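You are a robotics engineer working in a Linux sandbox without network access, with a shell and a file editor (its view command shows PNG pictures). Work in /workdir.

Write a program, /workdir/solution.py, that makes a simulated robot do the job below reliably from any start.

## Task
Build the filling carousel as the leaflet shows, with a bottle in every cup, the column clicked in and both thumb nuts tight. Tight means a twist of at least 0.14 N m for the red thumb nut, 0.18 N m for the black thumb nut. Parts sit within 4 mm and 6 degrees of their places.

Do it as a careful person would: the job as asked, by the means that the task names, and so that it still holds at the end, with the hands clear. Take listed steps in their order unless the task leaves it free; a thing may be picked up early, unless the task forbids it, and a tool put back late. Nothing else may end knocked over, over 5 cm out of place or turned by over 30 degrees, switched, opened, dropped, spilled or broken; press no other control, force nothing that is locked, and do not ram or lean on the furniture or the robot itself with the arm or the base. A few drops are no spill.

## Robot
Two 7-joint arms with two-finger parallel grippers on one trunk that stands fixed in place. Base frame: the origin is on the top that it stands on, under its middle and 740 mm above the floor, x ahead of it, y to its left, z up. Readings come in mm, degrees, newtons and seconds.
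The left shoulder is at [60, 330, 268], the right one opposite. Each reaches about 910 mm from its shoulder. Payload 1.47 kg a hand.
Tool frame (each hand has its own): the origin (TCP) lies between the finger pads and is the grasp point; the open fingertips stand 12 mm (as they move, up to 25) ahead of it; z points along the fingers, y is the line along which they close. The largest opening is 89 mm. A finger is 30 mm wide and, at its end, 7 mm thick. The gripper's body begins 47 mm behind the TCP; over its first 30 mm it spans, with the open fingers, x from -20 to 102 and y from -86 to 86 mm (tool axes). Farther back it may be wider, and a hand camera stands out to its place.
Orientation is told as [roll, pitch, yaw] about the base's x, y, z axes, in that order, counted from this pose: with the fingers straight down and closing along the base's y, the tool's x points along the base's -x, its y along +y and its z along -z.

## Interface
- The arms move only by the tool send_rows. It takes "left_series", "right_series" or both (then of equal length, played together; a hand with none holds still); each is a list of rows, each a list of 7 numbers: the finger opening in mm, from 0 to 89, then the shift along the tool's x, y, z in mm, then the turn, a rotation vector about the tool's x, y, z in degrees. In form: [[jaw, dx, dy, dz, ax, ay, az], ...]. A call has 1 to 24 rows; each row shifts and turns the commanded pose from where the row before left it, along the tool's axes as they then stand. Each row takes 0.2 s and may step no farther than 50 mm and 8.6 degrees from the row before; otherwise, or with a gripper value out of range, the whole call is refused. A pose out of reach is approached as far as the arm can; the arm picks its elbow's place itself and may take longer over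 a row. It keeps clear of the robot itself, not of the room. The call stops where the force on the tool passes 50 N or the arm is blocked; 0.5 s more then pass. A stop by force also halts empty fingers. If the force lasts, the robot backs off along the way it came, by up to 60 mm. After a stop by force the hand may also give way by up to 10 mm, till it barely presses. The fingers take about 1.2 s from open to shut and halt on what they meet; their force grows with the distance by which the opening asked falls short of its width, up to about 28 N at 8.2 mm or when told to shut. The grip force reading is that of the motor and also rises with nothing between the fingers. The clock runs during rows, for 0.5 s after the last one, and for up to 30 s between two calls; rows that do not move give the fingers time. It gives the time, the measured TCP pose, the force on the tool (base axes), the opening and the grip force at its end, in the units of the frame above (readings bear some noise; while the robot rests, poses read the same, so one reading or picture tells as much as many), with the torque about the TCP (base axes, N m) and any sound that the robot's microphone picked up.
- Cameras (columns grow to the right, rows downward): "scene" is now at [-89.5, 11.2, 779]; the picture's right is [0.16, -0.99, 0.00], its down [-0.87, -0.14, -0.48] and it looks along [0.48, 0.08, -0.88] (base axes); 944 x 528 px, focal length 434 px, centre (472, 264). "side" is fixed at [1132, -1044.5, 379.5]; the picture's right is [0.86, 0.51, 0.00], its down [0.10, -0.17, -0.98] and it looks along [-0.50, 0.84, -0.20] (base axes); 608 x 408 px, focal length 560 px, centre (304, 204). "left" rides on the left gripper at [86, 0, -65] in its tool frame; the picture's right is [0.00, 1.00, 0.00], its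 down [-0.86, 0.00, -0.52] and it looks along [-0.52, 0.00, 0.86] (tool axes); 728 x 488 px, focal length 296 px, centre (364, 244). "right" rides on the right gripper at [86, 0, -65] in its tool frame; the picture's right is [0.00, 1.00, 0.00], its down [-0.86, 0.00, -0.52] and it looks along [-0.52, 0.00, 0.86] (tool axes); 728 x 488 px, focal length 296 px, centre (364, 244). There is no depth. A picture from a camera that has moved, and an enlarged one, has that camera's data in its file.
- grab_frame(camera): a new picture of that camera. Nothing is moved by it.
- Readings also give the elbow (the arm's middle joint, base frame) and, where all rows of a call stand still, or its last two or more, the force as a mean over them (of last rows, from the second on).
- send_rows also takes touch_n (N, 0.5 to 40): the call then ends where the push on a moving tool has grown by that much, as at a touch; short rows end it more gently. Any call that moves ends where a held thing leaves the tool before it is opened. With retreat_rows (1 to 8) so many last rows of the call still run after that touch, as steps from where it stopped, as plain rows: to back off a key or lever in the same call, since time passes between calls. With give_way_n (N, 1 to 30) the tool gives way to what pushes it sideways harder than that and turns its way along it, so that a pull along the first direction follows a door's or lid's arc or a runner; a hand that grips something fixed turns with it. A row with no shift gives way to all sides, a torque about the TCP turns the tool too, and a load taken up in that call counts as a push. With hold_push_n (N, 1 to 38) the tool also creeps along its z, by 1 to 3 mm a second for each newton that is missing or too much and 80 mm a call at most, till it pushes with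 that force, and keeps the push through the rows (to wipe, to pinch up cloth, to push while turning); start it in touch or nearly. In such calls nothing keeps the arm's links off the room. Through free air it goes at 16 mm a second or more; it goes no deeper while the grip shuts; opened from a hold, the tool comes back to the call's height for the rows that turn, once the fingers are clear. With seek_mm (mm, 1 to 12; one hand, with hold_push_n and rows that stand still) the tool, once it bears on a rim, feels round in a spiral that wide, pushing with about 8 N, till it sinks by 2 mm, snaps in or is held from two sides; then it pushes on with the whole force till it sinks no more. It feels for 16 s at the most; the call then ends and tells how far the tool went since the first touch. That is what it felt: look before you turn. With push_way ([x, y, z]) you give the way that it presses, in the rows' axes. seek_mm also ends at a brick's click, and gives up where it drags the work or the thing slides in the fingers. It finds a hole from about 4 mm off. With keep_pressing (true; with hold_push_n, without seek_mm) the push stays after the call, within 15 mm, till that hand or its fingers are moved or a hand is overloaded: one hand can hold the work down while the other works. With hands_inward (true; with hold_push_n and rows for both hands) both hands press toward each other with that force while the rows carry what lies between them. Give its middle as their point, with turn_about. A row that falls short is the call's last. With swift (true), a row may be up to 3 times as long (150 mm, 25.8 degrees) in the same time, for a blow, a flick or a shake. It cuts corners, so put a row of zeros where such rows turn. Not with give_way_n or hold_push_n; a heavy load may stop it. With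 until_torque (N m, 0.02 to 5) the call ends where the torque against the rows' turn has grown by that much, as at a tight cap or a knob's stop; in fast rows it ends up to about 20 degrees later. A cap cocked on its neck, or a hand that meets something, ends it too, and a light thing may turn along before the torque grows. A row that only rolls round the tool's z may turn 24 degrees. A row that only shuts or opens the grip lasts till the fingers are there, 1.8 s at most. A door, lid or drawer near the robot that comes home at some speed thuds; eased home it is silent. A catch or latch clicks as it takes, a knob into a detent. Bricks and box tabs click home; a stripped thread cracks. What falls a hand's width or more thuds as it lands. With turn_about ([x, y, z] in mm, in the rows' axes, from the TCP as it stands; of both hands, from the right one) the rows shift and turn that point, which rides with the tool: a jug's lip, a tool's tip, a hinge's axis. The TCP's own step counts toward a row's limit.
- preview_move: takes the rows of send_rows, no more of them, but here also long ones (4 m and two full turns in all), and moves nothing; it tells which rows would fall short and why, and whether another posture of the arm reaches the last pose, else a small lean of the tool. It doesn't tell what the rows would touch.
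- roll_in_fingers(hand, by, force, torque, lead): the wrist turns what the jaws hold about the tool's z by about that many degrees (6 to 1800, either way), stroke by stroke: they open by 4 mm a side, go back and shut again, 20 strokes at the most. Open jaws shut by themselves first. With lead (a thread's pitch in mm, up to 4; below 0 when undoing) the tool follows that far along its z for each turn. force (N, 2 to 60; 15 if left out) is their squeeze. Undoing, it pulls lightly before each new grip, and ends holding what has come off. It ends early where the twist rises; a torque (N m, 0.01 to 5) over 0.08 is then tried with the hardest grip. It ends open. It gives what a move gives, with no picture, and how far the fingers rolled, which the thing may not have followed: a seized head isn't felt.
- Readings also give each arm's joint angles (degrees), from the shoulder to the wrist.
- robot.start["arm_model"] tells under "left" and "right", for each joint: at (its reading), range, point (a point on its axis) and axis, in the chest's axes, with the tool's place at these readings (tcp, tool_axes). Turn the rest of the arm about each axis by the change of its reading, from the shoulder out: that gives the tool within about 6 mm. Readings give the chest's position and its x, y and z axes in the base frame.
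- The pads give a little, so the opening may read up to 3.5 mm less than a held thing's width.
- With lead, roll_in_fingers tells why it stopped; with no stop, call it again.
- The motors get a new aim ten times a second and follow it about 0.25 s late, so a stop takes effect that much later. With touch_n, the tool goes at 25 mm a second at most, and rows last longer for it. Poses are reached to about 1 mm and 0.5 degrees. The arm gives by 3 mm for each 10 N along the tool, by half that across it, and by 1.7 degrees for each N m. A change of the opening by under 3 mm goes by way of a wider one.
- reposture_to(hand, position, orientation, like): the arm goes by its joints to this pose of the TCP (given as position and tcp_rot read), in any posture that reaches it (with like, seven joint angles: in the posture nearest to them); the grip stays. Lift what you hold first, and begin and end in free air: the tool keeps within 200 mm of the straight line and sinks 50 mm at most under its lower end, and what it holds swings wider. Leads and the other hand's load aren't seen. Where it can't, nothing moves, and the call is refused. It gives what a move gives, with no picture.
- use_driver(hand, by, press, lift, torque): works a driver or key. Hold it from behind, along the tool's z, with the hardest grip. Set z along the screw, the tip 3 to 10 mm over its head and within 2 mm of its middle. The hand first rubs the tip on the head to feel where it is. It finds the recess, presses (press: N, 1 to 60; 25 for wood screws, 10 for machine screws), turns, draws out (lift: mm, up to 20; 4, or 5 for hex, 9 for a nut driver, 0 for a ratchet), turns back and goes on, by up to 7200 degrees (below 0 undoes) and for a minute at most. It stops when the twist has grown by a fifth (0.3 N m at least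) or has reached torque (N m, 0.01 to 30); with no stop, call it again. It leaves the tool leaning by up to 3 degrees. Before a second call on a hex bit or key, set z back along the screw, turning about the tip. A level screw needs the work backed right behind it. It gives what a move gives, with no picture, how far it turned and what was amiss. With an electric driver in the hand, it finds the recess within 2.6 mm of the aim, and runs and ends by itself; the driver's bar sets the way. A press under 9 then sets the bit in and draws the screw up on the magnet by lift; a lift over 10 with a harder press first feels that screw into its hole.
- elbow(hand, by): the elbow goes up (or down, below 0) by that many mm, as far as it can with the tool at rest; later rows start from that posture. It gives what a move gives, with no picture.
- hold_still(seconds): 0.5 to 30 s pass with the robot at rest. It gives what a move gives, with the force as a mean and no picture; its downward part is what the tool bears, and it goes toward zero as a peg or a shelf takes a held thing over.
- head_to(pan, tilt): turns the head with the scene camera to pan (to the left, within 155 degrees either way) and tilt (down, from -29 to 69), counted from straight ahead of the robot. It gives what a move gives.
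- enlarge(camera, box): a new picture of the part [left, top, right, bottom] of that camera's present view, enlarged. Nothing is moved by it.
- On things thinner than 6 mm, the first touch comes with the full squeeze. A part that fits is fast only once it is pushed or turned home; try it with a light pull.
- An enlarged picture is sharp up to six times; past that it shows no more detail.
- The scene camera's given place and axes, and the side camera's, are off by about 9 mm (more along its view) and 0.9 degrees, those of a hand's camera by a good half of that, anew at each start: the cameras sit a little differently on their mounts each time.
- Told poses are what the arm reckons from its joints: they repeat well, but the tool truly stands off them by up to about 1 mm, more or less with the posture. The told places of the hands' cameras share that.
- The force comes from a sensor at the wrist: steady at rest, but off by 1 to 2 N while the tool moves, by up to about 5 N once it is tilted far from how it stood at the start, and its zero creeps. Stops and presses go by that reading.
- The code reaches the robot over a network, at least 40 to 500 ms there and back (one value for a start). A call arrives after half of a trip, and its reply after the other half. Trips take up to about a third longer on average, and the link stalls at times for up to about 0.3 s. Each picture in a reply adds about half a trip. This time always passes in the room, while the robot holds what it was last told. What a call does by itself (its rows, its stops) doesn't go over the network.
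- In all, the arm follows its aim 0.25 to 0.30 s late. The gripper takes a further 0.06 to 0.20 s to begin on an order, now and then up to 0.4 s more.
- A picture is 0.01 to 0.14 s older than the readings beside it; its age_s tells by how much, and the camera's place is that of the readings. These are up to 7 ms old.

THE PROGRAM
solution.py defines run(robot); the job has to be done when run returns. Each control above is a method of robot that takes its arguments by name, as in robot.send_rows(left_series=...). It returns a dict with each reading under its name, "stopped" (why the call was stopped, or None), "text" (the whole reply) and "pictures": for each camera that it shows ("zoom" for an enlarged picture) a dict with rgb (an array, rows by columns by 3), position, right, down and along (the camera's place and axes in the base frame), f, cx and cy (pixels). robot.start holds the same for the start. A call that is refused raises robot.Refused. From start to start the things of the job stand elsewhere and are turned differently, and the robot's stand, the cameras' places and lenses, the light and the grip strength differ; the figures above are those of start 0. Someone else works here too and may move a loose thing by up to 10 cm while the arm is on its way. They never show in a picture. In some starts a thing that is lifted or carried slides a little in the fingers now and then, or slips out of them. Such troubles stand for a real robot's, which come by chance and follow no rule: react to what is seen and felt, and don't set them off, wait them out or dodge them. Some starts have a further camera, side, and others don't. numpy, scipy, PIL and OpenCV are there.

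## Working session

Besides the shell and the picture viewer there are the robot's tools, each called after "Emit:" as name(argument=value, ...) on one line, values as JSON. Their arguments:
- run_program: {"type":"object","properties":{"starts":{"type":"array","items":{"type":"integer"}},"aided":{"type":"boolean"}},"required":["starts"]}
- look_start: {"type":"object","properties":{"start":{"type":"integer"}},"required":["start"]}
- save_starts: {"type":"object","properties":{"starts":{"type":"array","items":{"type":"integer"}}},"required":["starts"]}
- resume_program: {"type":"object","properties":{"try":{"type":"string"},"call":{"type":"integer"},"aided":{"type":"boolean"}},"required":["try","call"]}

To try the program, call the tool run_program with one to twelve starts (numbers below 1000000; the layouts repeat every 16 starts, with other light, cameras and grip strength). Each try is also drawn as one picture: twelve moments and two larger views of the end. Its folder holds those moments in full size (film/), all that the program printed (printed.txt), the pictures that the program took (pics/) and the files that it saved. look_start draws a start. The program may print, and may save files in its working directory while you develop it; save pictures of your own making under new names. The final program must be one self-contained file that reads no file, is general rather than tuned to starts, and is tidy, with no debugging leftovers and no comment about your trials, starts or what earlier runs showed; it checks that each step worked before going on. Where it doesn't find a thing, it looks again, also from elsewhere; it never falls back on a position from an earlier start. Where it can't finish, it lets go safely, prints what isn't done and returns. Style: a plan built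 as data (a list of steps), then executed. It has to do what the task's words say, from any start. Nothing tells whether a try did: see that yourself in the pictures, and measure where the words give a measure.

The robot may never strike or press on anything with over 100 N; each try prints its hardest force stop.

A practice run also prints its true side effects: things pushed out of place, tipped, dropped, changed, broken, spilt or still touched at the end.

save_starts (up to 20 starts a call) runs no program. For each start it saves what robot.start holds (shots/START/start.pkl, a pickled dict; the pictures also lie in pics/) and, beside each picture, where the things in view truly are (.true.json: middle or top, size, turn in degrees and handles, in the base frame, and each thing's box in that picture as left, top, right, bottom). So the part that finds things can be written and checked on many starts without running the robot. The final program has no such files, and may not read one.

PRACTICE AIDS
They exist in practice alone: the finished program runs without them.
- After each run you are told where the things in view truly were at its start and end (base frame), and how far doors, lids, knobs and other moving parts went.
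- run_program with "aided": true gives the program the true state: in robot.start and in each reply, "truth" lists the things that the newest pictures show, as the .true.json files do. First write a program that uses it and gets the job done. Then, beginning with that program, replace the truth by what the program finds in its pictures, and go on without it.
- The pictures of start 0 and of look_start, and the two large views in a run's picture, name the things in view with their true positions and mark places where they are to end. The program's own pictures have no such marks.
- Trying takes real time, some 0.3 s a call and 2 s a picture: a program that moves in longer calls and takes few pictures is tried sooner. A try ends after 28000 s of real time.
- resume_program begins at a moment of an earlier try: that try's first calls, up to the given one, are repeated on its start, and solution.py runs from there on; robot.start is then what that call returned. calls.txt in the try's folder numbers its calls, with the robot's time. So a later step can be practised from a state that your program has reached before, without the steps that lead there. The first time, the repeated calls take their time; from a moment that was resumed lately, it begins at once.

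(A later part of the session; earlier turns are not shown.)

```bash
cd /workdir && wc -l src/*.py dev/*.py && cat src/a_geometry.py src/b_arm.py
```

```text
   266 src/a_geometry.py
   157 src/b_arm.py
   113 src/c_kit.py
   278 src/d_vision.py
    73 src/e_scene.py
   241 src/f_hand.py
   128 src/g_find.py
    39 dev/ba.py
    18 dev/dbg1.py
     9 dev/dry.py
    13 dev/e1.py
    19 dev/e2.py
    10 dev/k1.py
    20 dev/k2.py
    74 dev/lib.py
    16 dev/m1.py
     6 dev/m2.py
    10 dev/m3.py
    32 dev/m4.py
     6 dev/m5.py
    86 dev/meas.py
    59 dev/mini.py
    19 dev/mock.py
    17 dev/mont.py
     4 dev/stub.py
    27 dev/t_fine.py
    24 dev/t_null.py
    27 dev/t_show.py
    29 dev/t_survey.py
    10 dev/v1.py
     9 dev/v2.py
    24 dev/v3.py
    21 dev/v4.py
  1884 total
import copy
import itertools
from dataclasses import dataclass, field
from functools import cached_property, lru_cache

import cv2
import numpy as np
from scipy.spatial.distance import cdist
from scipy.spatial.transform import Rotation

X, Y, Z = np.eye(3)


# ---------------------------------------------------------------- poses (4 x 4, mm and degrees)

def pose(at=(0, 0, 0), axes=None):
    T = np.eye(4)
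    T[:3, 3] = at
    if axes is not None:
        T[:3, :3] = axes
    return T


def shift(x=0.0, y=0.0, z=0.0):
    return pose((x, y, z))


def turn(axis, degrees):
    return pose(axes=cv2.Rodrigues(np.radians(degrees) * np.asarray(axis, float))[0])


def inverse(T):
    return pose(-T[:3, :3].T @ T[:3, 3], T[:3, :3].T)


def apply(T, points):
    return np.asarray(points, float) @ T[:3, :3].T + T[:3, 3]


def unit(v):
    return v / np.maximum(np.linalg.norm(v, axis=-1, keepdims=True), 1e-9)


def rotation_vector(axes):
    return Rotation.from_matrix(axes).as_rotvec(degrees=True)


def nudge(T, step):
    """T moved by a shift and a rotation vector, both along its own axes."""
    return T @ pose(step[:3], turn(step[3:6], 1)[:3, :3])


def difference(A, B):
    """The step with which nudge takes A to B."""
    D = inverse(A) @ B
    return np.r_[D[:3, 3], rotation_vector(D[:3, :3])]


def gap(A, B):
    return float(np.linalg.norm(A[:3, 3] - B[:3, 3]))


def angle(u, v):
    return float(np.degrees(np.arccos(np.clip(unit(u) @ unit(v), -1, 1))))


def heading(T):
    return float(np.degrees(np.arctan2(T[1, 0], T[0, 0])))


def wrap(degrees, period=360.0):
    return (degrees + period / 2) % period - period / 2


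def stood_up(T, up=Z):
    """T turned about its origin by the least angle that sets its z along up."""
    axis = np.cross(T[:3, 2], up)
    return pose(T[:3, 3], turn(unit(axis), angle(T[:3, 2], up))[:3, :3] @ T[:3, :3])


def between(A, B, share):
    return nudge(A, difference(A, B) * share)


def chain(start, goals, step, swing):
    """Poses along straight lines through the goals, at most step mm and swing degrees apart."""
    poses = []
    for A, B in zip([start, *goals], goals):
        whole = difference(A, B)
        n = max(1, int(np.ceil(max(np.linalg.norm(whole[:3]) / step, np.linalg.norm(whole[3:]) / swing))))
        poses += [nudge(A, whole * k / n) for k in range(1, n + 1)]
    return poses


# ---------------------------------------------------------------- shapes

AXIS = -500.0
CELL = 0.2


class Solid:
    """A profile of (radius, height) corners, anticlockwise, swept round a point or a rectangle."""

    def __init__(self, profile, frame=None, half=(0, 0), cut=False):
        self.profile = np.array(profile, float)
        self.frame = np.eye(4) if frame is None else frame
        self.back = inverse(self.frame)
        self.half = np.array(half, float)
        self.cut = cut
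        reach = self.half + self.profile[:, 0].max()
        self.box = np.array([[*-reach, self.profile[:, 1].min()], [*reach, self.profile[:, 1].max()]])
        real = self.profile[self.profile[:, 0] > AXIS]
        self.low = np.array([real[:, 0].min() - 12, self.profile[:, 1].min() - 3])
        self.high = self.profile.max(0) + 3
        inside = np.zeros(np.ceil((self.high - self.low) / CELL).astype(int)[::-1] + 1, np.uint8)
        filled = self.profile + np.outer(np.sign(self.profile[:, 1] - self.profile[:, 1].mean()), (0, 2 * cut))
        cv2.fillPoly(inside, [np.round((filled - self.low) / CELL * 8).astype(np.int32)], 1, shift=3)
        self.table = CELL * (cv2.distanceTransform(1 - inside, cv2.DIST_L2, 5)
                             - np.maximum(cv2.distanceTransform(inside, cv2.DIST_L2, 5) - 1, 0))

    def corners(self):
        return apply(self.frame, list(itertools.product(*self.box.T)))

    def span(self, points, ways):
        """How far along each ray it enters and leaves the solid's box."""
        local = ways @ self.frame[:3, :3]
        ends = (self.box[:, None] - apply(self.back, points)) / np.where(np.abs(local) < 1e-9, 1e-9, local)
        return ends.min(0).max(1), ends.max(0).min(1)

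    def distance(self, points):
        p = apply(self.back, points)
        a, b = np.abs(p[:, 0]) - self.half[0], np.abs(p[:, 1]) - self.half[1]
        r = np.hypot(np.maximum(a, 0), np.maximum(b, 0)) + np.minimum(np.maximum(a, b), 0)
        z = np.clip(p[:, 2], self.low[1], self.high[1])
        i = ((np.clip(r, self.low[0], self.high[0]) - self.low[0]) / CELL + 0.5).astype(int)
        near = self.table[((z - self.low[1]) / CELL + 0.5).astype(int), i]
        beyond = np.hypot(np.maximum(r - self.high[0], 0), p[:, 2] - z)
        return np.where(beyond > 0, 3 + np.hypot(near - 3, beyond), near)

    def contour(self, r, z, step):
        """Points and tangents of the line that one corner of the profile sweeps."""
        half, r = self.half + min(r, 0), max(r, 0)
        points, tangents = [], []
        for k in range(4):
            out = turn(Z, 90 * k)[:3, 0]
            along = np.cross(Z, out)
            depth, length = half[k % 2], half[1 - k % 2]
            n = int(np.ceil(2 * length / step))
            s = ((np.arange(n) + 0.5) / max(n, 1) * 2 - 1) * length
            points.append(out * (depth + r) + s[:, None] * along)
            tangents.append(np.tile(along, (n, 1)))
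            n = int(round(r * np.pi / 2 / step))
            a = (np.arange(n)[:, None] + 0.5) / max(n, 1) * np.pi / 2
            points.append(out * depth + along * length + r * (np.cos(a) * out + np.sin(a) * along))
            tangents.append(np.cos(a) * along - np.sin(a) * out)
        return apply(self.frame, np.vstack(points) + z * Z), np.vstack(tangents) @ self.frame[:3, :3].T

    def creases(self, step):
        sides = unit(np.roll(self.profile, -1, 0) - self.profile)
        sharp = (np.sum(sides * np.roll(sides, 1, 0), 1) < 0.85) & (self.profile[:, 0] > AXIS)
        return [self.contour(r, z, step) for r, z in self.profile[sharp]]

    def skin(self, step):
        rings = []
        for a, b in zip(self.profile, np.roll(self.profile, -1, 0)):
            if min(a[0], b[0]) > AXIS:
                rings += list(np.linspace(a, b, int(np.hypot(*(b - a)) / step) + 2))
        return np.vstack([self.contour(r, z, step)[0] for r, z in np.unique(np.round(rings, 1), axis=0)])

    def outlines(self, eye, step):
        """Points and tangents of the lines where the swept walls turn away from the eye."""
        eye = apply(self.back, eye)
        quarters = [(1, 1), (1, -1), (-1, 1), (-1, -1)] if self.half.any() else [(0, 0)]
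        lines = []
        for a, b in zip(self.profile, np.roll(self.profile, -1, 0)):
            length = np.hypot(*(b - a))
            if min(a[0], b[0]) < 0 or b[1] - a[1] < 1 or length < step:
                continue
            outward, upward = (b[1] - a[1]) / length, (a[0] - b[0]) / length
            n = int(length / step)
            r, z = (a + (b - a) * ((np.arange(n) + 0.5) / n)[:, None]).T
            for quarter in quarters:
                centre = self.half * quarter
                away = eye[:2] - centre
                cosine = (outward * a[0] + upward * (a[1] - eye[2])) / (outward * np.hypot(*away) + 1e-9)
                for side in (-1, 1) if abs(cosine) < 1 else ():
                    t = np.arctan2(away[1], away[0]) + side * np.arccos(cosine)
                    out = np.array([np.cos(t), np.sin(t)])
                    if (out * quarter >= 0).all():
                        tangent = self.frame[:3, :3] @ np.r_[-upward * out, outward]
                        lines.append((apply(self.frame, np.c_[centre + r[:, None] * out, z]), np.tile(tangent, (n, 1))))
        return lines


def rod(outline, **how):
    """A solid without a bore, from its outline of (radius, height) corners going up."""
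    return Solid([(AXIS, outline[0][1]), *outline, (AXIS, outline[-1][1])], **how)


def block(size, at, round_by=0.0, **how):
    """A box of this size; at is the frame of the middle of its bottom."""
    half = np.array(size[:2]) / 2 - round_by
    return rod([(round_by, 0), (round_by, size[2])], frame=at, half=half, **how)


class Shape:
    """Solids less cuts, and printed rings (x, y, radius, height), with z up as the part is built in."""

    def __init__(self, *solids, marks=(), step=1.5):
        self.solids, self.marks, self.step = solids, marks, step
        corners = np.vstack([s.corners() for s in solids if not s.cut])
        self.low, self.high = corners.min(0), corners.max(0)
        self.middle = (self.low + self.high) / 2
        self.radius = float(np.linalg.norm(self.high - self.low) / 2)
        lines = [line for s in solids for line in s.creases(step)]
        lines += [rod([(r, 0), (r, 1)], frame=shift(x, y)).contour(r, z, min(step, 1.5)) for x, y, r, z in marks]
        self.lines = self.on_skin(lines)
        skin = np.vstack([s.skin(4 * step) for s in solids if not s.cut])
        self.skin = skin[np.unique(np.round(skin / (2 * step)), axis=0, return_index=True)[1]]

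    def distance(self, points):
        d = np.min([s.distance(points) for s in self.solids if not s.cut], axis=0)
        for s in self.solids:
            if s.cut:
                d = np.maximum(d, -s.distance(points))
        return d

    def on_skin(self, lines):
        if not lines:
            return np.zeros((0, 3)), np.zeros((0, 3))
        points, tangents = (np.vstack(part) for part in zip(*lines))
        keep = np.abs(self.distance(points)) < 0.45
        return points[keep], tangents[keep]

    def hides(self, points, eye, skin=-0.35):
        """Which points lie behind the shape for this eye."""
        way, length = unit(eye - points), np.linalg.norm(eye - points, axis=1)
        hidden = np.zeros(len(points), bool)
        for solid in self.solids:
            if solid.cut:
                continue
            enter, leave = solid.span(points, way)
            enter, leave = np.maximum(enter, 0.6), np.minimum(leave, length)
            rays = np.flatnonzero((leave > enter) & ~hidden)
            if len(rays):
                n = int(np.clip((leave - enter)[rays].max(), 3, 48))
                t = enter[rays, None] + (leave - enter)[rays, None] * np.linspace(0, 1, n) ** 1.3
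                probes = (points[rays, None] + t[..., None] * way[rays, None]).reshape(-1, 3)
                inside = np.flatnonzero(solid.distance(probes) < skin)
                for cut in (s for s in self.solids if s.cut):
                    inside = inside[cut.distance(probes[inside]) > -skin]
                hidden[rays[inside // n]] = True
        return hidden

    def edges(self, eye):
        """The points and tangents of the edges that this eye sees."""
        away = eye - self.middle
        return self.edges_from(tuple(np.round(unit(away) * 30)), round(np.log(np.linalg.norm(away)) * 12))

    @lru_cache(maxsize=3000)
    def edges_from(self, direction, remoteness):
        eye = self.middle + unit(np.array(direction)) * np.exp(remoteness / 12)
        outlines = [line for s in self.solids if not s.cut for line in s.outlines(eye, self.step)]
        points, tangents = (np.vstack(part) for part in zip(self.lines, self.on_skin(outlines)))
        keep = ~self.hides(points, eye)
        return points[keep], tangents[keep]


# ---------------------------------------------------------------- the arms' joints and bodies

DOWN = np.diag([-1.0, 1.0, -1.0])
CROSS = np.array([np.cross(np.eye(3), axis) for axis in np.eye(3)])


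def tool_pose(position, rot):
    return pose(position, Rotation.from_euler("xyz", rot, degrees=True).as_matrix() @ DOWN)


def tool_rot(T):
    return Rotation.from_matrix(T[:3, :3] @ DOWN).as_euler("xyz", degrees=True)


class Joints:
    """Forward and inverse kinematics of one arm, from the model that the robot tells."""

    def __init__(self, start, side):
        model = start["arm_model"][side]
        chest = pose(start["chest position"], np.array(start["chest axes"]).T)
        self.zero = np.array(model["at"], float)
        self.low, self.high = np.array(model["range"], float).T
        self.points = apply(chest, model["point"])
        self.axes = unit(np.array(model["axis"], float) @ chest[:3, :3].T)
        self.tool = tool_pose(start[side + "_position"], start[side + "_tcp_rot"])
        self.cross = self.cross_of(self.axes)

    def forward(self, q):
        """The tool's pose, and a point on each joint's axis with that axis."""
        t = np.radians(q - self.zero)[:, None, None]
        steps = np.tile(np.eye(4), (7, 1, 1))
        steps[:, :3, :3] += np.sin(t) * self.cross + (1 - np.cos(t)) * self.cross @ self.cross
        steps[:, :3, 3] = self.points - np.einsum("nij,nj->ni", steps[:, :3, :3], self.points)
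        for k in range(1, 7):
            steps[k] = steps[k - 1] @ steps[k]
        points = np.einsum("nij,nj->ni", steps[:, :3, :3], self.points) + steps[:, :3, 3]
        return steps[6] @ self.tool, points, np.einsum("nij,nj->ni", steps[:, :3, :3], self.axes)

    def rates(self, T, points, axes):
        return np.vstack([np.einsum("nij,nj->in", self.cross_of(axes), (T[:3, 3] - points) / 300), axes.T])

    def solve(self, goal, q, rounds=30):
        """The joint angles that reach the goal with the least motion from q, or None."""
        q = np.array(q, float)
        for _ in range(rounds):
            T, points, axes = self.forward(q)
            twist = cv2.Rodrigues(goal[:3, :3] @ T[:3, :3].T)[0].ravel()
            error = np.r_[(goal[:3, 3] - T[:3, 3]) / 300, twist]
            if np.abs(error).max() < 1e-3:
                return q
            J = self.rates(T, points, axes)
            step = np.degrees(J.T @ np.linalg.solve(J @ J.T + 1e-3 * np.eye(6), error))
            q += step * min(1, 30 / max(np.abs(step).max(), 1e-9))
        return None

    @staticmethod
    def cross_of(axes):
        return np.einsum("nk,kij->nij", axes, CROSS)

    def slack(self, q):
        """How far the nearest joint is from its end; the elbow is also kept off the straight."""
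        return float(min((q - self.low).min(), (self.high - q).min(), q[3] - 22))

    def trace(self, q, poses):
        """The postures that the arm takes when it follows these poses from q, or None if it cannot."""
        postures = []
        for T in poses:
            last, q = q, self.solve(T, q, rounds=8)
            if q is None or np.abs(q - last).max() > 35 or self.slack(q) < min(7, self.slack(last) - 0.1):
                return None
            postures.append(q)
        return postures

    def postures(self, goal):
        """Postures that reach the goal, with the elbow swung step by step to either side."""
        toward = goal[:3, 3] - 220 * goal[:3, 2] - self.points[1]
        seed = np.array([self.axes[0][2] * np.degrees(np.arctan2(toward[1], toward[0])), 0, 0, 115, 0, 70, 0])
        seed[6] = self.roll_to(goal, seed)
        middle = self.solve(goal, seed)
        if middle is None:
            return []
        found = [middle]
        for sense in (-1, 1):
            q, way = middle, sense * np.array([-1, 0, 1, 0, 0, 0, 0])
            for _ in range(8):
                idle = np.linalg.svd(self.rates(*self.forward(q)))[2][-1]
                way = idle * np.sign(idle @ way)
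                q = self.solve(goal, q + 20 * way, rounds=6)
                if q is None:
                    break
                found.append(q)
        return [q for q in (wrap(q) * (1, 1, 1, 0, 1, 1, 1) + q * (0, 0, 0, 1, 0, 0, 0) for q in found) if self.slack(q) > 7]

    def roll_to(self, goal, q):
        T, _, axes = self.forward(q)
        return float(np.degrees(np.arctan2(np.cross(T[:3, 0], goal[:3, 0]) @ axes[6], T[:3, 0] @ goal[:3, 0])))


def fingertip(opening):
    """How far the fingertips stand ahead of the TCP; the fingers swing on 55 mm links."""
    return np.sqrt(55.0 ** 2 - (opening / 2 - 8.94) ** 2) - 30.04


def balls(a, b, radius, spacing=None):
    """Rows of (x, y, z, radius) along a line."""
    a, b = np.array([*a, radius], float), np.array([*b, radius], float)
    n = int(np.linalg.norm(b - a) / (spacing or radius * 0.7)) + 1
    return a + (b - a) * (np.arange(n + 1) / n)[:, None]


def finger_balls(opening):
    """Both fingers with their links, in the tool's frame."""
    y, tip = opening / 2, fingertip(opening)
    rows = [balls((-13.5, y + out, tip - back), (13.5, y + out, tip - back), 1.5, 4)
            for out, back in [(1.5, 1.5), (5.5, 1.5), (1.5, 6), (5.5, 6), (12.5, 10), (12.5, 15)]]
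    rows += [balls((-8, y + 7, tip - back), (8, y + 7, tip - back), 7) for back in (14, 21, 28, 35)]
    rows += [balls((x, y + 12, tip - 42), (x, y + 27, tip - 60), 12) for x in (-5, 5)]
    rows += [balls((x, y + 27, tip - 62), (x, 45, -92), 14) for x in (-5, 5)]
    rows += [balls((x, y + 11, tip - 46), (x, 20, -76), 9) for x in (-8, 8)]
    one = np.vstack(rows)
    return np.vstack([one, one * (1, -1, 1, 1)])


BODY_BALLS = np.vstack([balls((0, -22, -78), (0, 22, -78), 22), balls((0, -18, -108), (0, 18, -108), 40),
                        balls((0, 0, -125), (0, 0, -160), 44), balls((35, 0, -125), (88, 0, -88), 13),
                        balls((90, -6, -72), (90, 6, -72), 21), balls((-46, -6, -108), (-46, 6, -108), 30)])


@lru_cache(maxsize=None)
def hand_balls(opening):
    return np.vstack([finger_balls(opening), BODY_BALLS])


def placed(T, rows):
    return np.c_[apply(T, rows[:, :3]), rows[:, 3]]


def link_balls(points, axes):
    """The arm as four groups of balls: the post with the shoulder, the upper arm, the forearm and the wrist."""
    shoulder, top, elbow, wrist, flange = points[[1, 2, 3, 4, 6]]
    up, along = unit(top - shoulder), axes[4] * np.sign(axes[4] @ (wrist - elbow))
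    bend = wrist - along * ((wrist - elbow) @ along)
    above = flange + axes[6] * ((wrist - flange) @ axes[6])
    lobe = shoulder - 68 * np.sign(shoulder[1]) * axes[1]
    post = [balls(shoulder * (1, 1, 0), shoulder, 54), balls(shoulder, lobe, 52)]
    upper = [balls(lobe, lobe + 110 * up, 46), balls(shoulder + 125 * up, top - 30 * up, 54),
             balls(elbow - 38 * axes[3], elbow + 38 * axes[3], 56)]
    fore = [balls(bend + 50 * along, wrist - 60 * along, 52)]
    end = [balls(wrist - 25 * axes[5], wrist + 25 * axes[5], 50), balls(above, flange, 48)]
    return [np.vstack(group) for group in (post, upper, fore, end)]


def apart(a, b):
    """The least room between two sets of balls."""
    return float((cdist(a[:, :3], b[:, :3]) - a[:, 3:] - b[:, 3]).min())
```

```bash
cd /workdir && cat src/c_kit.py src/d_vision.py
```

```text
# ---------------------------------------------------------------- the kit

@dataclass(frozen=True)
class Grip:
    """A stretch of a part's z axis, from low to high, that the jaws can take across this width."""
    low: float
    high: float
    width: float
    sides: int = 0
    x: float = 0.0


@dataclass(eq=False)
class Kind:
    """symmetry: how often the part looks the same in one turn about z, 0 for a round one.
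    tilts: the turns about y, or (x, y), with which it can lie, the usual one first.
    props: the heights of the rails and posts on which it may lie."""
    name: str
    shape: Shape
    grips: tuple = ()
    colour: str = None
    symmetry: int = 0
    tilts: tuple = (0,)
    props: tuple = ()
    two_ended: bool = False
    count: int = 1

    def rests(self):
        """The poses in which the part can lie on a floor at height 0, with its middle over the origin."""
        for tilt in self.tilts:
            T = turn(X, tilt[0]) @ turn(Y, tilt[1]) if isinstance(tilt, tuple) else turn(Y, tilt)
            yield shift(*-apply(T, self.shape.middle)[:2], -apply(T, self.shape.skin)[:, 2].min()) @ T


def square_tube(outside, inside, low, high, round_by=2.0):
    half = outside / 2 - round_by
    return Solid([(inside / 2 - half, low), (round_by, low), (round_by, high), (inside / 2 - half, high)], half=(half, half))


STUD, SOCKET, PIN_HOLE = shift(-32), shift(83), shift(-32, -73)
PLATE_TOP = 14.0
CUPS = [turn(Z, 60 * k) @ shift(52, 0, 5) for k in range(6)]
ARM_HOLE = shift(-63)

BASE = Kind("base", Shape(
    block((240, 176, 11), shift(z=3), 8),
    rod([(4.85, 13), (4.85, 51), (3.85, 51), (3.85, 57.8), (2.65, 59)], frame=STUD),
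    Solid([(-5.5, 13), (3, 13), (3, 44), (-5.5, 44)], SOCKET, (14, 14)),
    marks=[(-32, -73, 5, PLATE_TOP), (-32, -73, 8.6, PLATE_TOP)], step=2.5), symmetry=1)

RING = Kind("thrust ring", Shape(Solid([(6.3, 0), (20, 0), (20, 5), (6.3, 5), (5.3, 4), (5.3, 1)])),
            (Grip(0, 5, 40),), "yellow", props=(13,), two_ended=True)

TURNTABLE = Kind("turntable", Shape(
    Solid([(5.4, 0), (78, 0), (78, 5), (15, 5), (15, 30), (5.4, 30)]),
    *[Solid([(19, -1), (21, -1), (21, 18), (19, 18)], cup) for cup in CUPS],
    *[block((20, 10.6, 5), turn(Z, 60 * k + 30) @ shift(77.5), cut=True) for k in range(6)], step=2.5),
    (Grip(12, 30, 30),), "blue", symmetry=6, props=(12,))

NUT_SHAPE = Shape(Solid([(4.5, 0), (13.4, 0), (13.4, 16), (AXIS, 16), (AXIS, 10), (4.5, 10)]))
RED_NUT = Kind("red thumb nut", NUT_SHAPE, (Grip(0, 16, 27.3),), "red", tilts=(0, 180, 90))
BLACK_NUT = Kind("black thumb nut", NUT_SHAPE, (Grip(0, 16, 27.3),), "black", tilts=(0, 180, 90))

PIN = Kind("index pin", Shape(rod([(3.3, 0), (4.5, 1.5), (4.5, 22.5), (8, 22.5), (8, 42.3), (6.3, 44)])),
           (Grip(23, 43, 16),), "yellow", tilts=(0, 90, 180))

BOTTLE = Kind("bottle", Shape(
    Solid([(AXIS, 0), (15, 0), (17, 2), (17, 52), (15.5, 57), (10, 62), (9.6, 63.5), (11, 63.5), (11, 65.5),
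           (9.6, 65.5), (9.6, 80), (7.6, 80), (7.6, 62), (AXIS, 62)]),
    marks=[(0, 0, 17.1, z) for z in (27.2, 28.8, 38.7, 40.3)]),
    (Grip(66, 80, 19.2), Grip(5, 52, 34)), "glass", tilts=(0, 90), count=6)

COLUMN = Kind("column", Shape(
    rod([(-0.9, 0), (0.6, 2.2), (0.6, 28.6), (3.6, 28.6), (3.6, 34.2), (0.6, 34.2), (0.6, 132.3), (-0.9, 134.3)], half=(7.4, 7.4)),
    rod([(3.75, 133), (3.75, 144), (2.75, 145)])),
    (Grip(40, 133, 16, 4),), "metal", symmetry=4, tilts=(90, 0), props=(11,))

TUBE = Kind("spacer tube", Shape(square_tube(24, 17.2, 0, 70)), (Grip(0, 70, 24, 4),), "green",
            symmetry=4, tilts=(0, 90), two_ended=True)

ARM = Kind("funnel arm", Shape(block((92.7, 30, 12), shift(-31.35), 4), square_tube(25.6, 17, 11, 30),
                               rod([(9.7, 0), (9.7, 12)], frame=ARM_HOLE, cut=True), block((17, 17, 12), shift(), cut=True)),
           (Grip(13, 30, 25.6, 4), Grip(0, 12, 30, 2, -31)), "orange", symmetry=1,
           tilts=(0, (90, 0), (-90, 0), (180, -15)), props=(8, 12))

FUNNEL = Kind("funnel", Shape(Solid([(3, 0), (4.4, 0), (4.8, 11), (9.15, 14), (9.15, 25), (13, 25), (13, 27), (25.65, 48),
                                     (25.65, 58), (24, 58), (24, 49), (7, 24), (3, 14)])),
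              (Grip(48, 58, 51.3),), "cream", tilts=(0, 72, 180))

STRAINER = Kind("strainer", Shape(Solid([(AXIS, 0), (21.6, 0), (22.8, 1.5), (22.8, 6), (26, 6), (26, 18), (23.8, 18),
                                         (23.8, 8), (20.8, 8), (20.8, 2), (AXIS, 2)])),
                (Grip(6, 18, 52),), "purple", tilts=(0, 180))

LID = Kind("lid", Shape(rod([(21.6, 0), (22.8, 1.5), (22.8, 6), (26, 6), (26, 9), (7, 9), (7, 25)])),
           (Grip(10, 25, 14),), "teal", tilts=(0, 180, 140))

LEAFLET = Kind("leaflet", Shape(block((190, 420, 2), shift(-95)), block((3, 420, 297), shift(-1, 0, 2) @ turn(Y, -30)), step=6),
               symmetry=1)


def tray(*fittings):
    """A tray with blocks (length, width, top, x, y) on its floor."""
    pan = Solid([(AXIS, 0), (8, 0), (8, 11.6), (5.4, 11.6), (5.4, 4), (AXIS, 4)], half=(152, 112))
    return Kind("tray", Shape(pan, *[block((a, b, top - 3), shift(x, y, 3)) for a, b, top, x, y in fittings], step=4), symmetry=1)


TRAYS = (tray((32, 32, 32, 30, -80), (45, 8, 12, 115, -42), (45, 8, 12, 115, 25)),
         tray((30, 30, 20, 90, 88), (140, 8, 12, 75, 5), (140, 8, 12, 75, -65), (34, 8, 14, -125, 35), (34, 8, 14, -125, -52),
              (20, 20, 13, -55, -80)))

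PARTS = (TURNTABLE, ARM, TUBE, STRAINER, LID, RED_NUT, RING, PIN, FUNNEL, COLUMN, BLACK_NUT, BOTTLE)


# ---------------------------------------------------------------- pictures

class Camera:
    """What has been learnt about one camera: how it sits off its told place, and its colour for grey."""

    def __init__(self, name):
        self.name = name
        self.mount = np.zeros(6)
        self.white = np.ones(3)


class View:
    """One picture with its camera's place; blockers are the robot's balls at that moment."""

    def __init__(self, picture, camera, blockers=None):
        self.camera, self.rgb, self.f = camera, picture["rgb"], picture["f"]
        self.centre = np.array([picture["cx"], picture["cy"]]) - 0.5
        self.size = np.array(self.rgb.shape[1::-1])
        left, _, right = np.linalg.svd(np.array([picture["right"], picture["down"], picture["along"]]).T)
        self.told = pose(picture["position"], left @ right)
        self.blockers = np.zeros((0, 4)) if blockers is None else blockers
        self.update()

    @cached_property
    def halved(self):
        view = copy.copy(self)
        view.__dict__ = {name: vars(self)[name] for name in ("camera", "told", "blockers")}
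        view.rgb = cv2.resize(self.rgb[:self.size[1] // 2 * 2, :self.size[0] // 2 * 2], None, fx=0.5, fy=0.5, interpolation=cv2.INTER_AREA)
        view.f, view.centre, view.size = self.f / 2, (self.centre - 0.5) / 2, self.size // 2
        view.update()
        return view

    def at_most(self, scale, point):
        """This view, shrunk till it has no more than so many pixels to the millimetre at the point."""
        return self.halved.at_most(scale, point) if self.scale(point) > scale and self.size[1] > 100 else self

    def update(self):
        if "halved" in vars(self):
            self.halved.update()
        self.frame = nudge(self.told, self.camera.mount)
        self.back, self.eye = inverse(self.frame), self.frame[:3, 3]
        self.depths = np.full(self.size[::-1] // 4 + 1, 1e4, np.float32)
        local = placed(self.back, self.blockers)
        local = local[local[:, 2] > local[:, 3] + 8]
        for x, y, z, radius in local[np.argsort(-local[:, 2])]:
            spot = np.array([x, y]) / z * self.f + self.centre
            reach = radius * self.f * np.sqrt(np.hypot(np.hypot(x, y), z) / z) / np.sqrt(z * z - radius * radius) + 2
            if (np.abs(spot - self.size / 2) < self.size / 2 + reach).all():
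                cv2.circle(self.depths, tuple(int(v) for v in spot), int(reach), float(z), -1, shift=2)

    def project(self, points):
        local = apply(self.back, points)
        return local[..., :2] / np.maximum(local[..., 2:], 1) * self.f + self.centre

    def scale(self, point):
        """Pixels to the millimetre at this point."""
        return self.f / np.maximum(apply(self.back, point)[..., 2], 20)

    def shows(self, points, margin=4):
        """Which points lie in the picture and not behind the robot."""
        pixels, depth = self.project(points), apply(self.back, points)[..., 2]
        inside = (pixels > margin).all(-1) & (pixels < self.size - 1 - margin).all(-1) & (depth > 20)
        return inside & (depth < lookup(self.depths, pixels / 4))

    @cached_property
    def slopes(self):
        image = cv2.GaussianBlur(np.sqrt(self.rgb.astype(np.float32) + 4) * 16, (0, 0), 0.8)
        return [cv2.Scharr(image, cv2.CV_32F, *order) / 32 for order in ((1, 0), (0, 1))]

    @cached_property
    def grain(self):
        """The slope at which an edge counts half."""
        return max(2.5 * float(np.median(np.sqrt(sum(s[::4, ::4] ** 2 for s in self.slopes).sum(2)))), 2.0)

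    @cached_property
    def field(self):
        """At each pixel, how clear its edge is (length) and twice the direction of its slope (angle)."""
        doubled = ((self.slopes[0] + 1j * self.slopes[1]) ** 2).sum(2)
        return (doubled / (np.abs(doubled) + self.grain ** 2)).astype(np.complex64)

    @cached_property
    def busy(self):
        return cv2.GaussianBlur(np.abs(self.field), (0, 0), 3)

    def tints(self, pixels):
        """Hue, saturation and brightness at these pixels."""
        rgb = lookup(self.smooth, pixels).reshape(1, -1, 3) / self.camera.white
        return cv2.cvtColor(rgb.astype(np.float32), cv2.COLOR_RGB2HSV)[0].T

    @cached_property
    def smooth(self):
        return cv2.blur(self.rgb, (3, 3))

    def edges_across(self, pixels, normals, reach):
        """For each pixel, the offsets along its normal of the clearest edges within reach, and how clear they are."""
        stride = max(0.5, reach / 24)
        offsets = np.arange(-reach - stride, reach + 1.5 * stride, stride)
        probes = (pixels[:, None] + normals[:, None] * offsets[:, None]).astype(np.float32)
        along = np.c_[-normals[:, 1], normals[:, 0]][:, None].astype(np.float32)
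        dx, dy = (sum(cv2.remap(s, probes + k * along, None, cv2.INTER_LINEAR) for k in (-1.5, 0, 1.5)) / 3 for s in self.slopes)
        nx, ny = normals.T[:, :, None, None].astype(np.float32)
        across, lengthwise = ((dx * nx + dy * ny) ** 2).sum(2), ((dx * ny - dy * nx) ** 2).sum(2)
        slope = np.sqrt(across)
        peak = (slope[:, 1:-1] >= slope[:, 2:]) & (slope[:, 1:-1] > slope[:, :-2])
        clear = np.maximum(across - 2 * lengthwise, 0) / (across + self.grain ** 2) * (0.6 + 0.4 * slope / (slope + 5 * self.grain))
        clear = clear[:, 1:-1] * peak
        best = np.argsort(-clear, axis=1)[:, :5]
        before, top, after = (np.take_along_axis(slope, best + k, 1) for k in range(3))
        fine = np.clip((before - after) / np.minimum(before - 2 * top + after, -1e-6), -1, 1) * stride / 2
        return offsets[best + 1] + fine, np.take_along_axis(clear, best, 1)


def lookup(image, pixels):
    columns = np.clip(pixels[..., 0] + 0.5, 0, image.shape[1] - 1).astype(np.intp)
    rows = np.clip(pixels[..., 1] + 0.5, 0, image.shape[0] - 1).astype(np.intp)
    return image[rows, columns]


def seen_edges(view, shape, T, hidden=None):
    """The shape's edge points that the view shows (in the shape's frame), with their pixels and normals."""
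    points, tangents = shape.edges(apply(inverse(T), view.eye))
    placed_points = apply(T, points)
    keep = view.shows(placed_points)
    if hidden and keep.any():
        keep[keep] = ~hidden(placed_points[keep], view.eye)
    pixels = view.project(placed_points[keep])
    along = unit(view.project(apply(T, points[keep] + 0.1 * tangents[keep])) - pixels)
    return points[keep], pixels, np.c_[-along[:, 1], along[:, 0]], len(points)


def evenness(normals):
    """Weights that let edges of a rare direction count for more than those of a common one."""
    alike = np.abs(normals @ normals[::max(1, len(normals) // 60)].T) ** 8
    weights = 1 / np.sqrt(alike.mean(1) + 0.03)
    return weights / weights.sum()


def slide_rates(view, points, normals):
    """How far each point's pixel goes along its normal for each mm that the point moves, in the camera's axes."""
    local = apply(view.back, points)
    rates = np.c_[normals, -(normals * local[:, :2]).sum(1) / local[:, 2]]
    return rates * view.f / local[:, 2:], local


# ---------------------------------------------------------------- fitting a shape to pictures

def fit(views, shape, start, spread, hidden=None, reaches=(5.0, 2.0, 0.8), axes=None, mount=False):
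    """The pose near start at which the shape's edges lie best on those in the views.

    spread: how far the pose may plausibly be off, as three shifts and three turns, along the axes of the
    frame axes (the base's, at the shape's middle, unless given). With mount, the camera's seat is fitted too.
    """
    axes = pose(apply(start, shape.middle)) if axes is None else axes
    stiffness = np.r_[1 / np.maximum(spread, 1e-3) ** 2, [1 / 4 ** 2, 1 / 4 ** 2, 1 / 9 ** 2, 3, 3, 3] * mount]
    camera, inside = views[0].camera, inverse(axes) @ start
    state = np.r_[np.zeros(6), camera.mount if mount else []]
    for reach in reaches:
        moved = nudge(axes, state)
        T, blocks = moved @ inside, []
        for view in views:
            view = view.at_most(max(14 / reach, 1.5), apply(T, shape.middle))
            points, pixels, normals, _ = seen_edges(view, shape, T, hidden)
            if len(points) < 8:
                continue
            scale = float(view.scale(apply(T, shape.middle)))
            offsets, clear = view.edges_across(pixels, normals, max(2.0, reach * scale))
            rates, local = slide_rates(view, apply(T, points), normals)
            pull = rates @ (view.back @ moved)[:3, :3]
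            columns = [pull, np.radians(np.cross(apply(inside, points), pull))]
            columns += [-rates, -np.radians(np.cross(local, rates))] * mount
            sharp = np.full(len(points), np.hypot(0.5, 0.2 * scale))
            blocks.append((np.hstack(columns), offsets, clear, sharp, np.full(len(points), reach * scale / 2)))
        if not blocks:
            break
        rates, offsets, clear, sharp, wide = (np.concatenate(part) for part in zip(*blocks))
        step = np.zeros(len(state))
        for share in (1, 1, 0.8, 0.65, 0.5, 0.4, 0.4):
            window = np.maximum(wide * share, sharp)
            votes = clear * np.exp(-0.5 * ((offsets - (rates @ step)[:, None]) / window[:, None]) ** 2)
            total = votes.sum(1)
            weights = total / (total + 0.15) / (8 * window * sharp)
            wanted = (votes * offsets).sum(1) / (total + 1e-9)
            step = np.linalg.solve(rates.T @ (rates * weights[:, None]) + np.diag(stiffness),
                                   rates.T @ (weights * wanted) - stiffness * state)
        state = state + step
        if mount:
            camera.mount = state[6:]
            for view in views:
                view.update()
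    return nudge(axes, state) @ inside


@lru_cache(maxsize=None)
def template(shape, azimuth, elevation):
    """A thinned set of the edges that are seen from far off in this direction, with their weights."""
    way = apply(turn(Z, azimuth) @ turn(Y, -elevation), X)
    points, tangents = shape.edges(shape.middle + max(400, 2 * shape.radius) * way)
    every = max(1, len(points) // int(50 + shape.radius))
    points, tangents = points[::every], tangents[::every]
    return points, tangents, evenness(unit(np.cross(tangents, way)))


def sweep(view, shape, T, spots):
    """How well the shape's edges agree with the view when it is shifted from T by each of these nearby spots."""
    centre = spots.mean(0)
    way = unit(apply(inverse(T), view.eye - centre) - shape.middle)
    points, tangents, weights = template(shape, 15 * round(np.degrees(np.arctan2(way[1], way[0])) / 15),
                                         10 * round(np.degrees(np.arcsin(way[2])) / 10))
    ends = [view.project(apply(T, points + k * tangents) + centre) for k in (0, 1)]
    along = unit(ends[1] - ends[0]) @ (1, 1j)
    local = (apply(view.back @ T, points).astype(np.float32).T[:, None]
             + (spots @ view.back[:3, :3].T).astype(np.float32).T[:, :, None])
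    near = np.float32(view.f) / np.maximum(local[2], 1)
    pixels = np.stack([local[0] * near + np.float32(view.centre[0]), local[1] * near + np.float32(view.centre[1])], -1)
    found = cv2.remap(view.field.view(np.float32).reshape(*view.field.shape, 2), pixels, None, cv2.INTER_LINEAR)
    return (found.view(np.complex64)[..., 0] @ (-np.conj(along) ** 2 * weights).astype(np.complex64)).real


def choose_views(views, weights, most):
    """The weights (views by places) with all set to zero but the best few for each place, one from each standpoint."""
    weights = weights + 1e-6 * np.arange(len(views))[:, None] * (weights > 0)
    eyes = np.array([view.eye for view in views])
    weights = weights * (weights >= np.array([weights[same].max(0) for same in cdist(eyes, eyes) < 5]))
    return weights * (weights >= np.sort(weights, axis=0)[-min(most, len(views))])


def best_views(views, points, most=6):
    """The views that show these points best."""
    weights = np.array([[view.shows(points).mean() ** 2 * np.sqrt(view.scale(points.mean(0)))] for view in views])
    return [view for view, weight in zip(views, choose_views(views, weights, most)[:, 0]) if weight > 0.02]


def search(views, shape, stances, spots, most, hidden=None):
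    """The best poses of the shape, as (score, pose), over all stances shifted by all spots."""
    tiles = np.unique(spots[:, :2] // 120, axis=0, return_inverse=True)[1].ravel()
    middles = spots + np.mean([apply(T, shape.middle) for T in stances], axis=0)
    ends = middles[:, None] + min(0.6 * shape.radius, 30) * np.array([0 * X, X, -X, Y, -Y, Z])
    weights = np.array([view.shows(ends).mean(1) ** 3 * np.sqrt(np.minimum(view.scale(middles), 1.5)) for view in views])
    for view, weight in zip(views, weights if hidden else ()):
        weight[weight > 0] *= ~hidden(middles[weight > 0], view.eye)
    weights = choose_views(views, weights * (weights > 0.1), 4)
    scores = np.zeros((len(stances), len(spots)), np.float32)
    for view, weight in zip(views, weights):
        for tile in np.unique(tiles[weight > 0]):
            some = np.flatnonzero((tiles == tile) & (weight > 0))
            coarse = view.at_most(1.3, middles[some].mean(0))
            for k, T in enumerate(stances):
                scores[k, some] += weight[some] * sweep(coarse, shape, T, spots[some])
    scores /= weights.sum(0) + 0.3
    top, found = scores.max(0), []
    while len(found) < most and top.max() > 0:
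        best = top.argmax()
        found.append((float(top[best]), shift(*spots[best]) @ stances[scores[:, best].argmax()]))
        top[np.linalg.norm(spots - spots[best], axis=1) < 12] = 0
    return found


def grid(low, high, step):
    xs, ys = np.meshgrid(*(np.arange(a, b + step / 2, step) for a, b in zip(low, high)))
    return np.c_[xs.ravel(), ys.ravel(), np.zeros(xs.size)]


def agreement(views, shape, T, hidden=None):
    """How well the shape's edges are borne out at T (about 0 by chance, 1 at best), and in how many whole views."""
    total = weight = seen = 0.0
    for view in views:
        view = view.at_most(3.0, apply(T, shape.middle))
        points, pixels, normals, whole = seen_edges(view, shape, T, hidden)
        if len(points) >= max(8, 0.15 * whole):
            scale = float(view.scale(apply(T, shape.middle)))
            slack = max(0.5, 0.3 * scale)
            doubled = (normals @ (1, 1j)) ** 2
            found = np.max([(lookup(view.field, pixels + k * slack * normals) * doubled.conj()).real for k in (-1, 0, 1)], axis=0)
            share = len(points) / whole * min(scale, 1.5)
            total, weight, seen = total + share * (found @ evenness(normals)), weight + share, seen + len(points) / whole
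    return total / (weight + 0.1), seen
```

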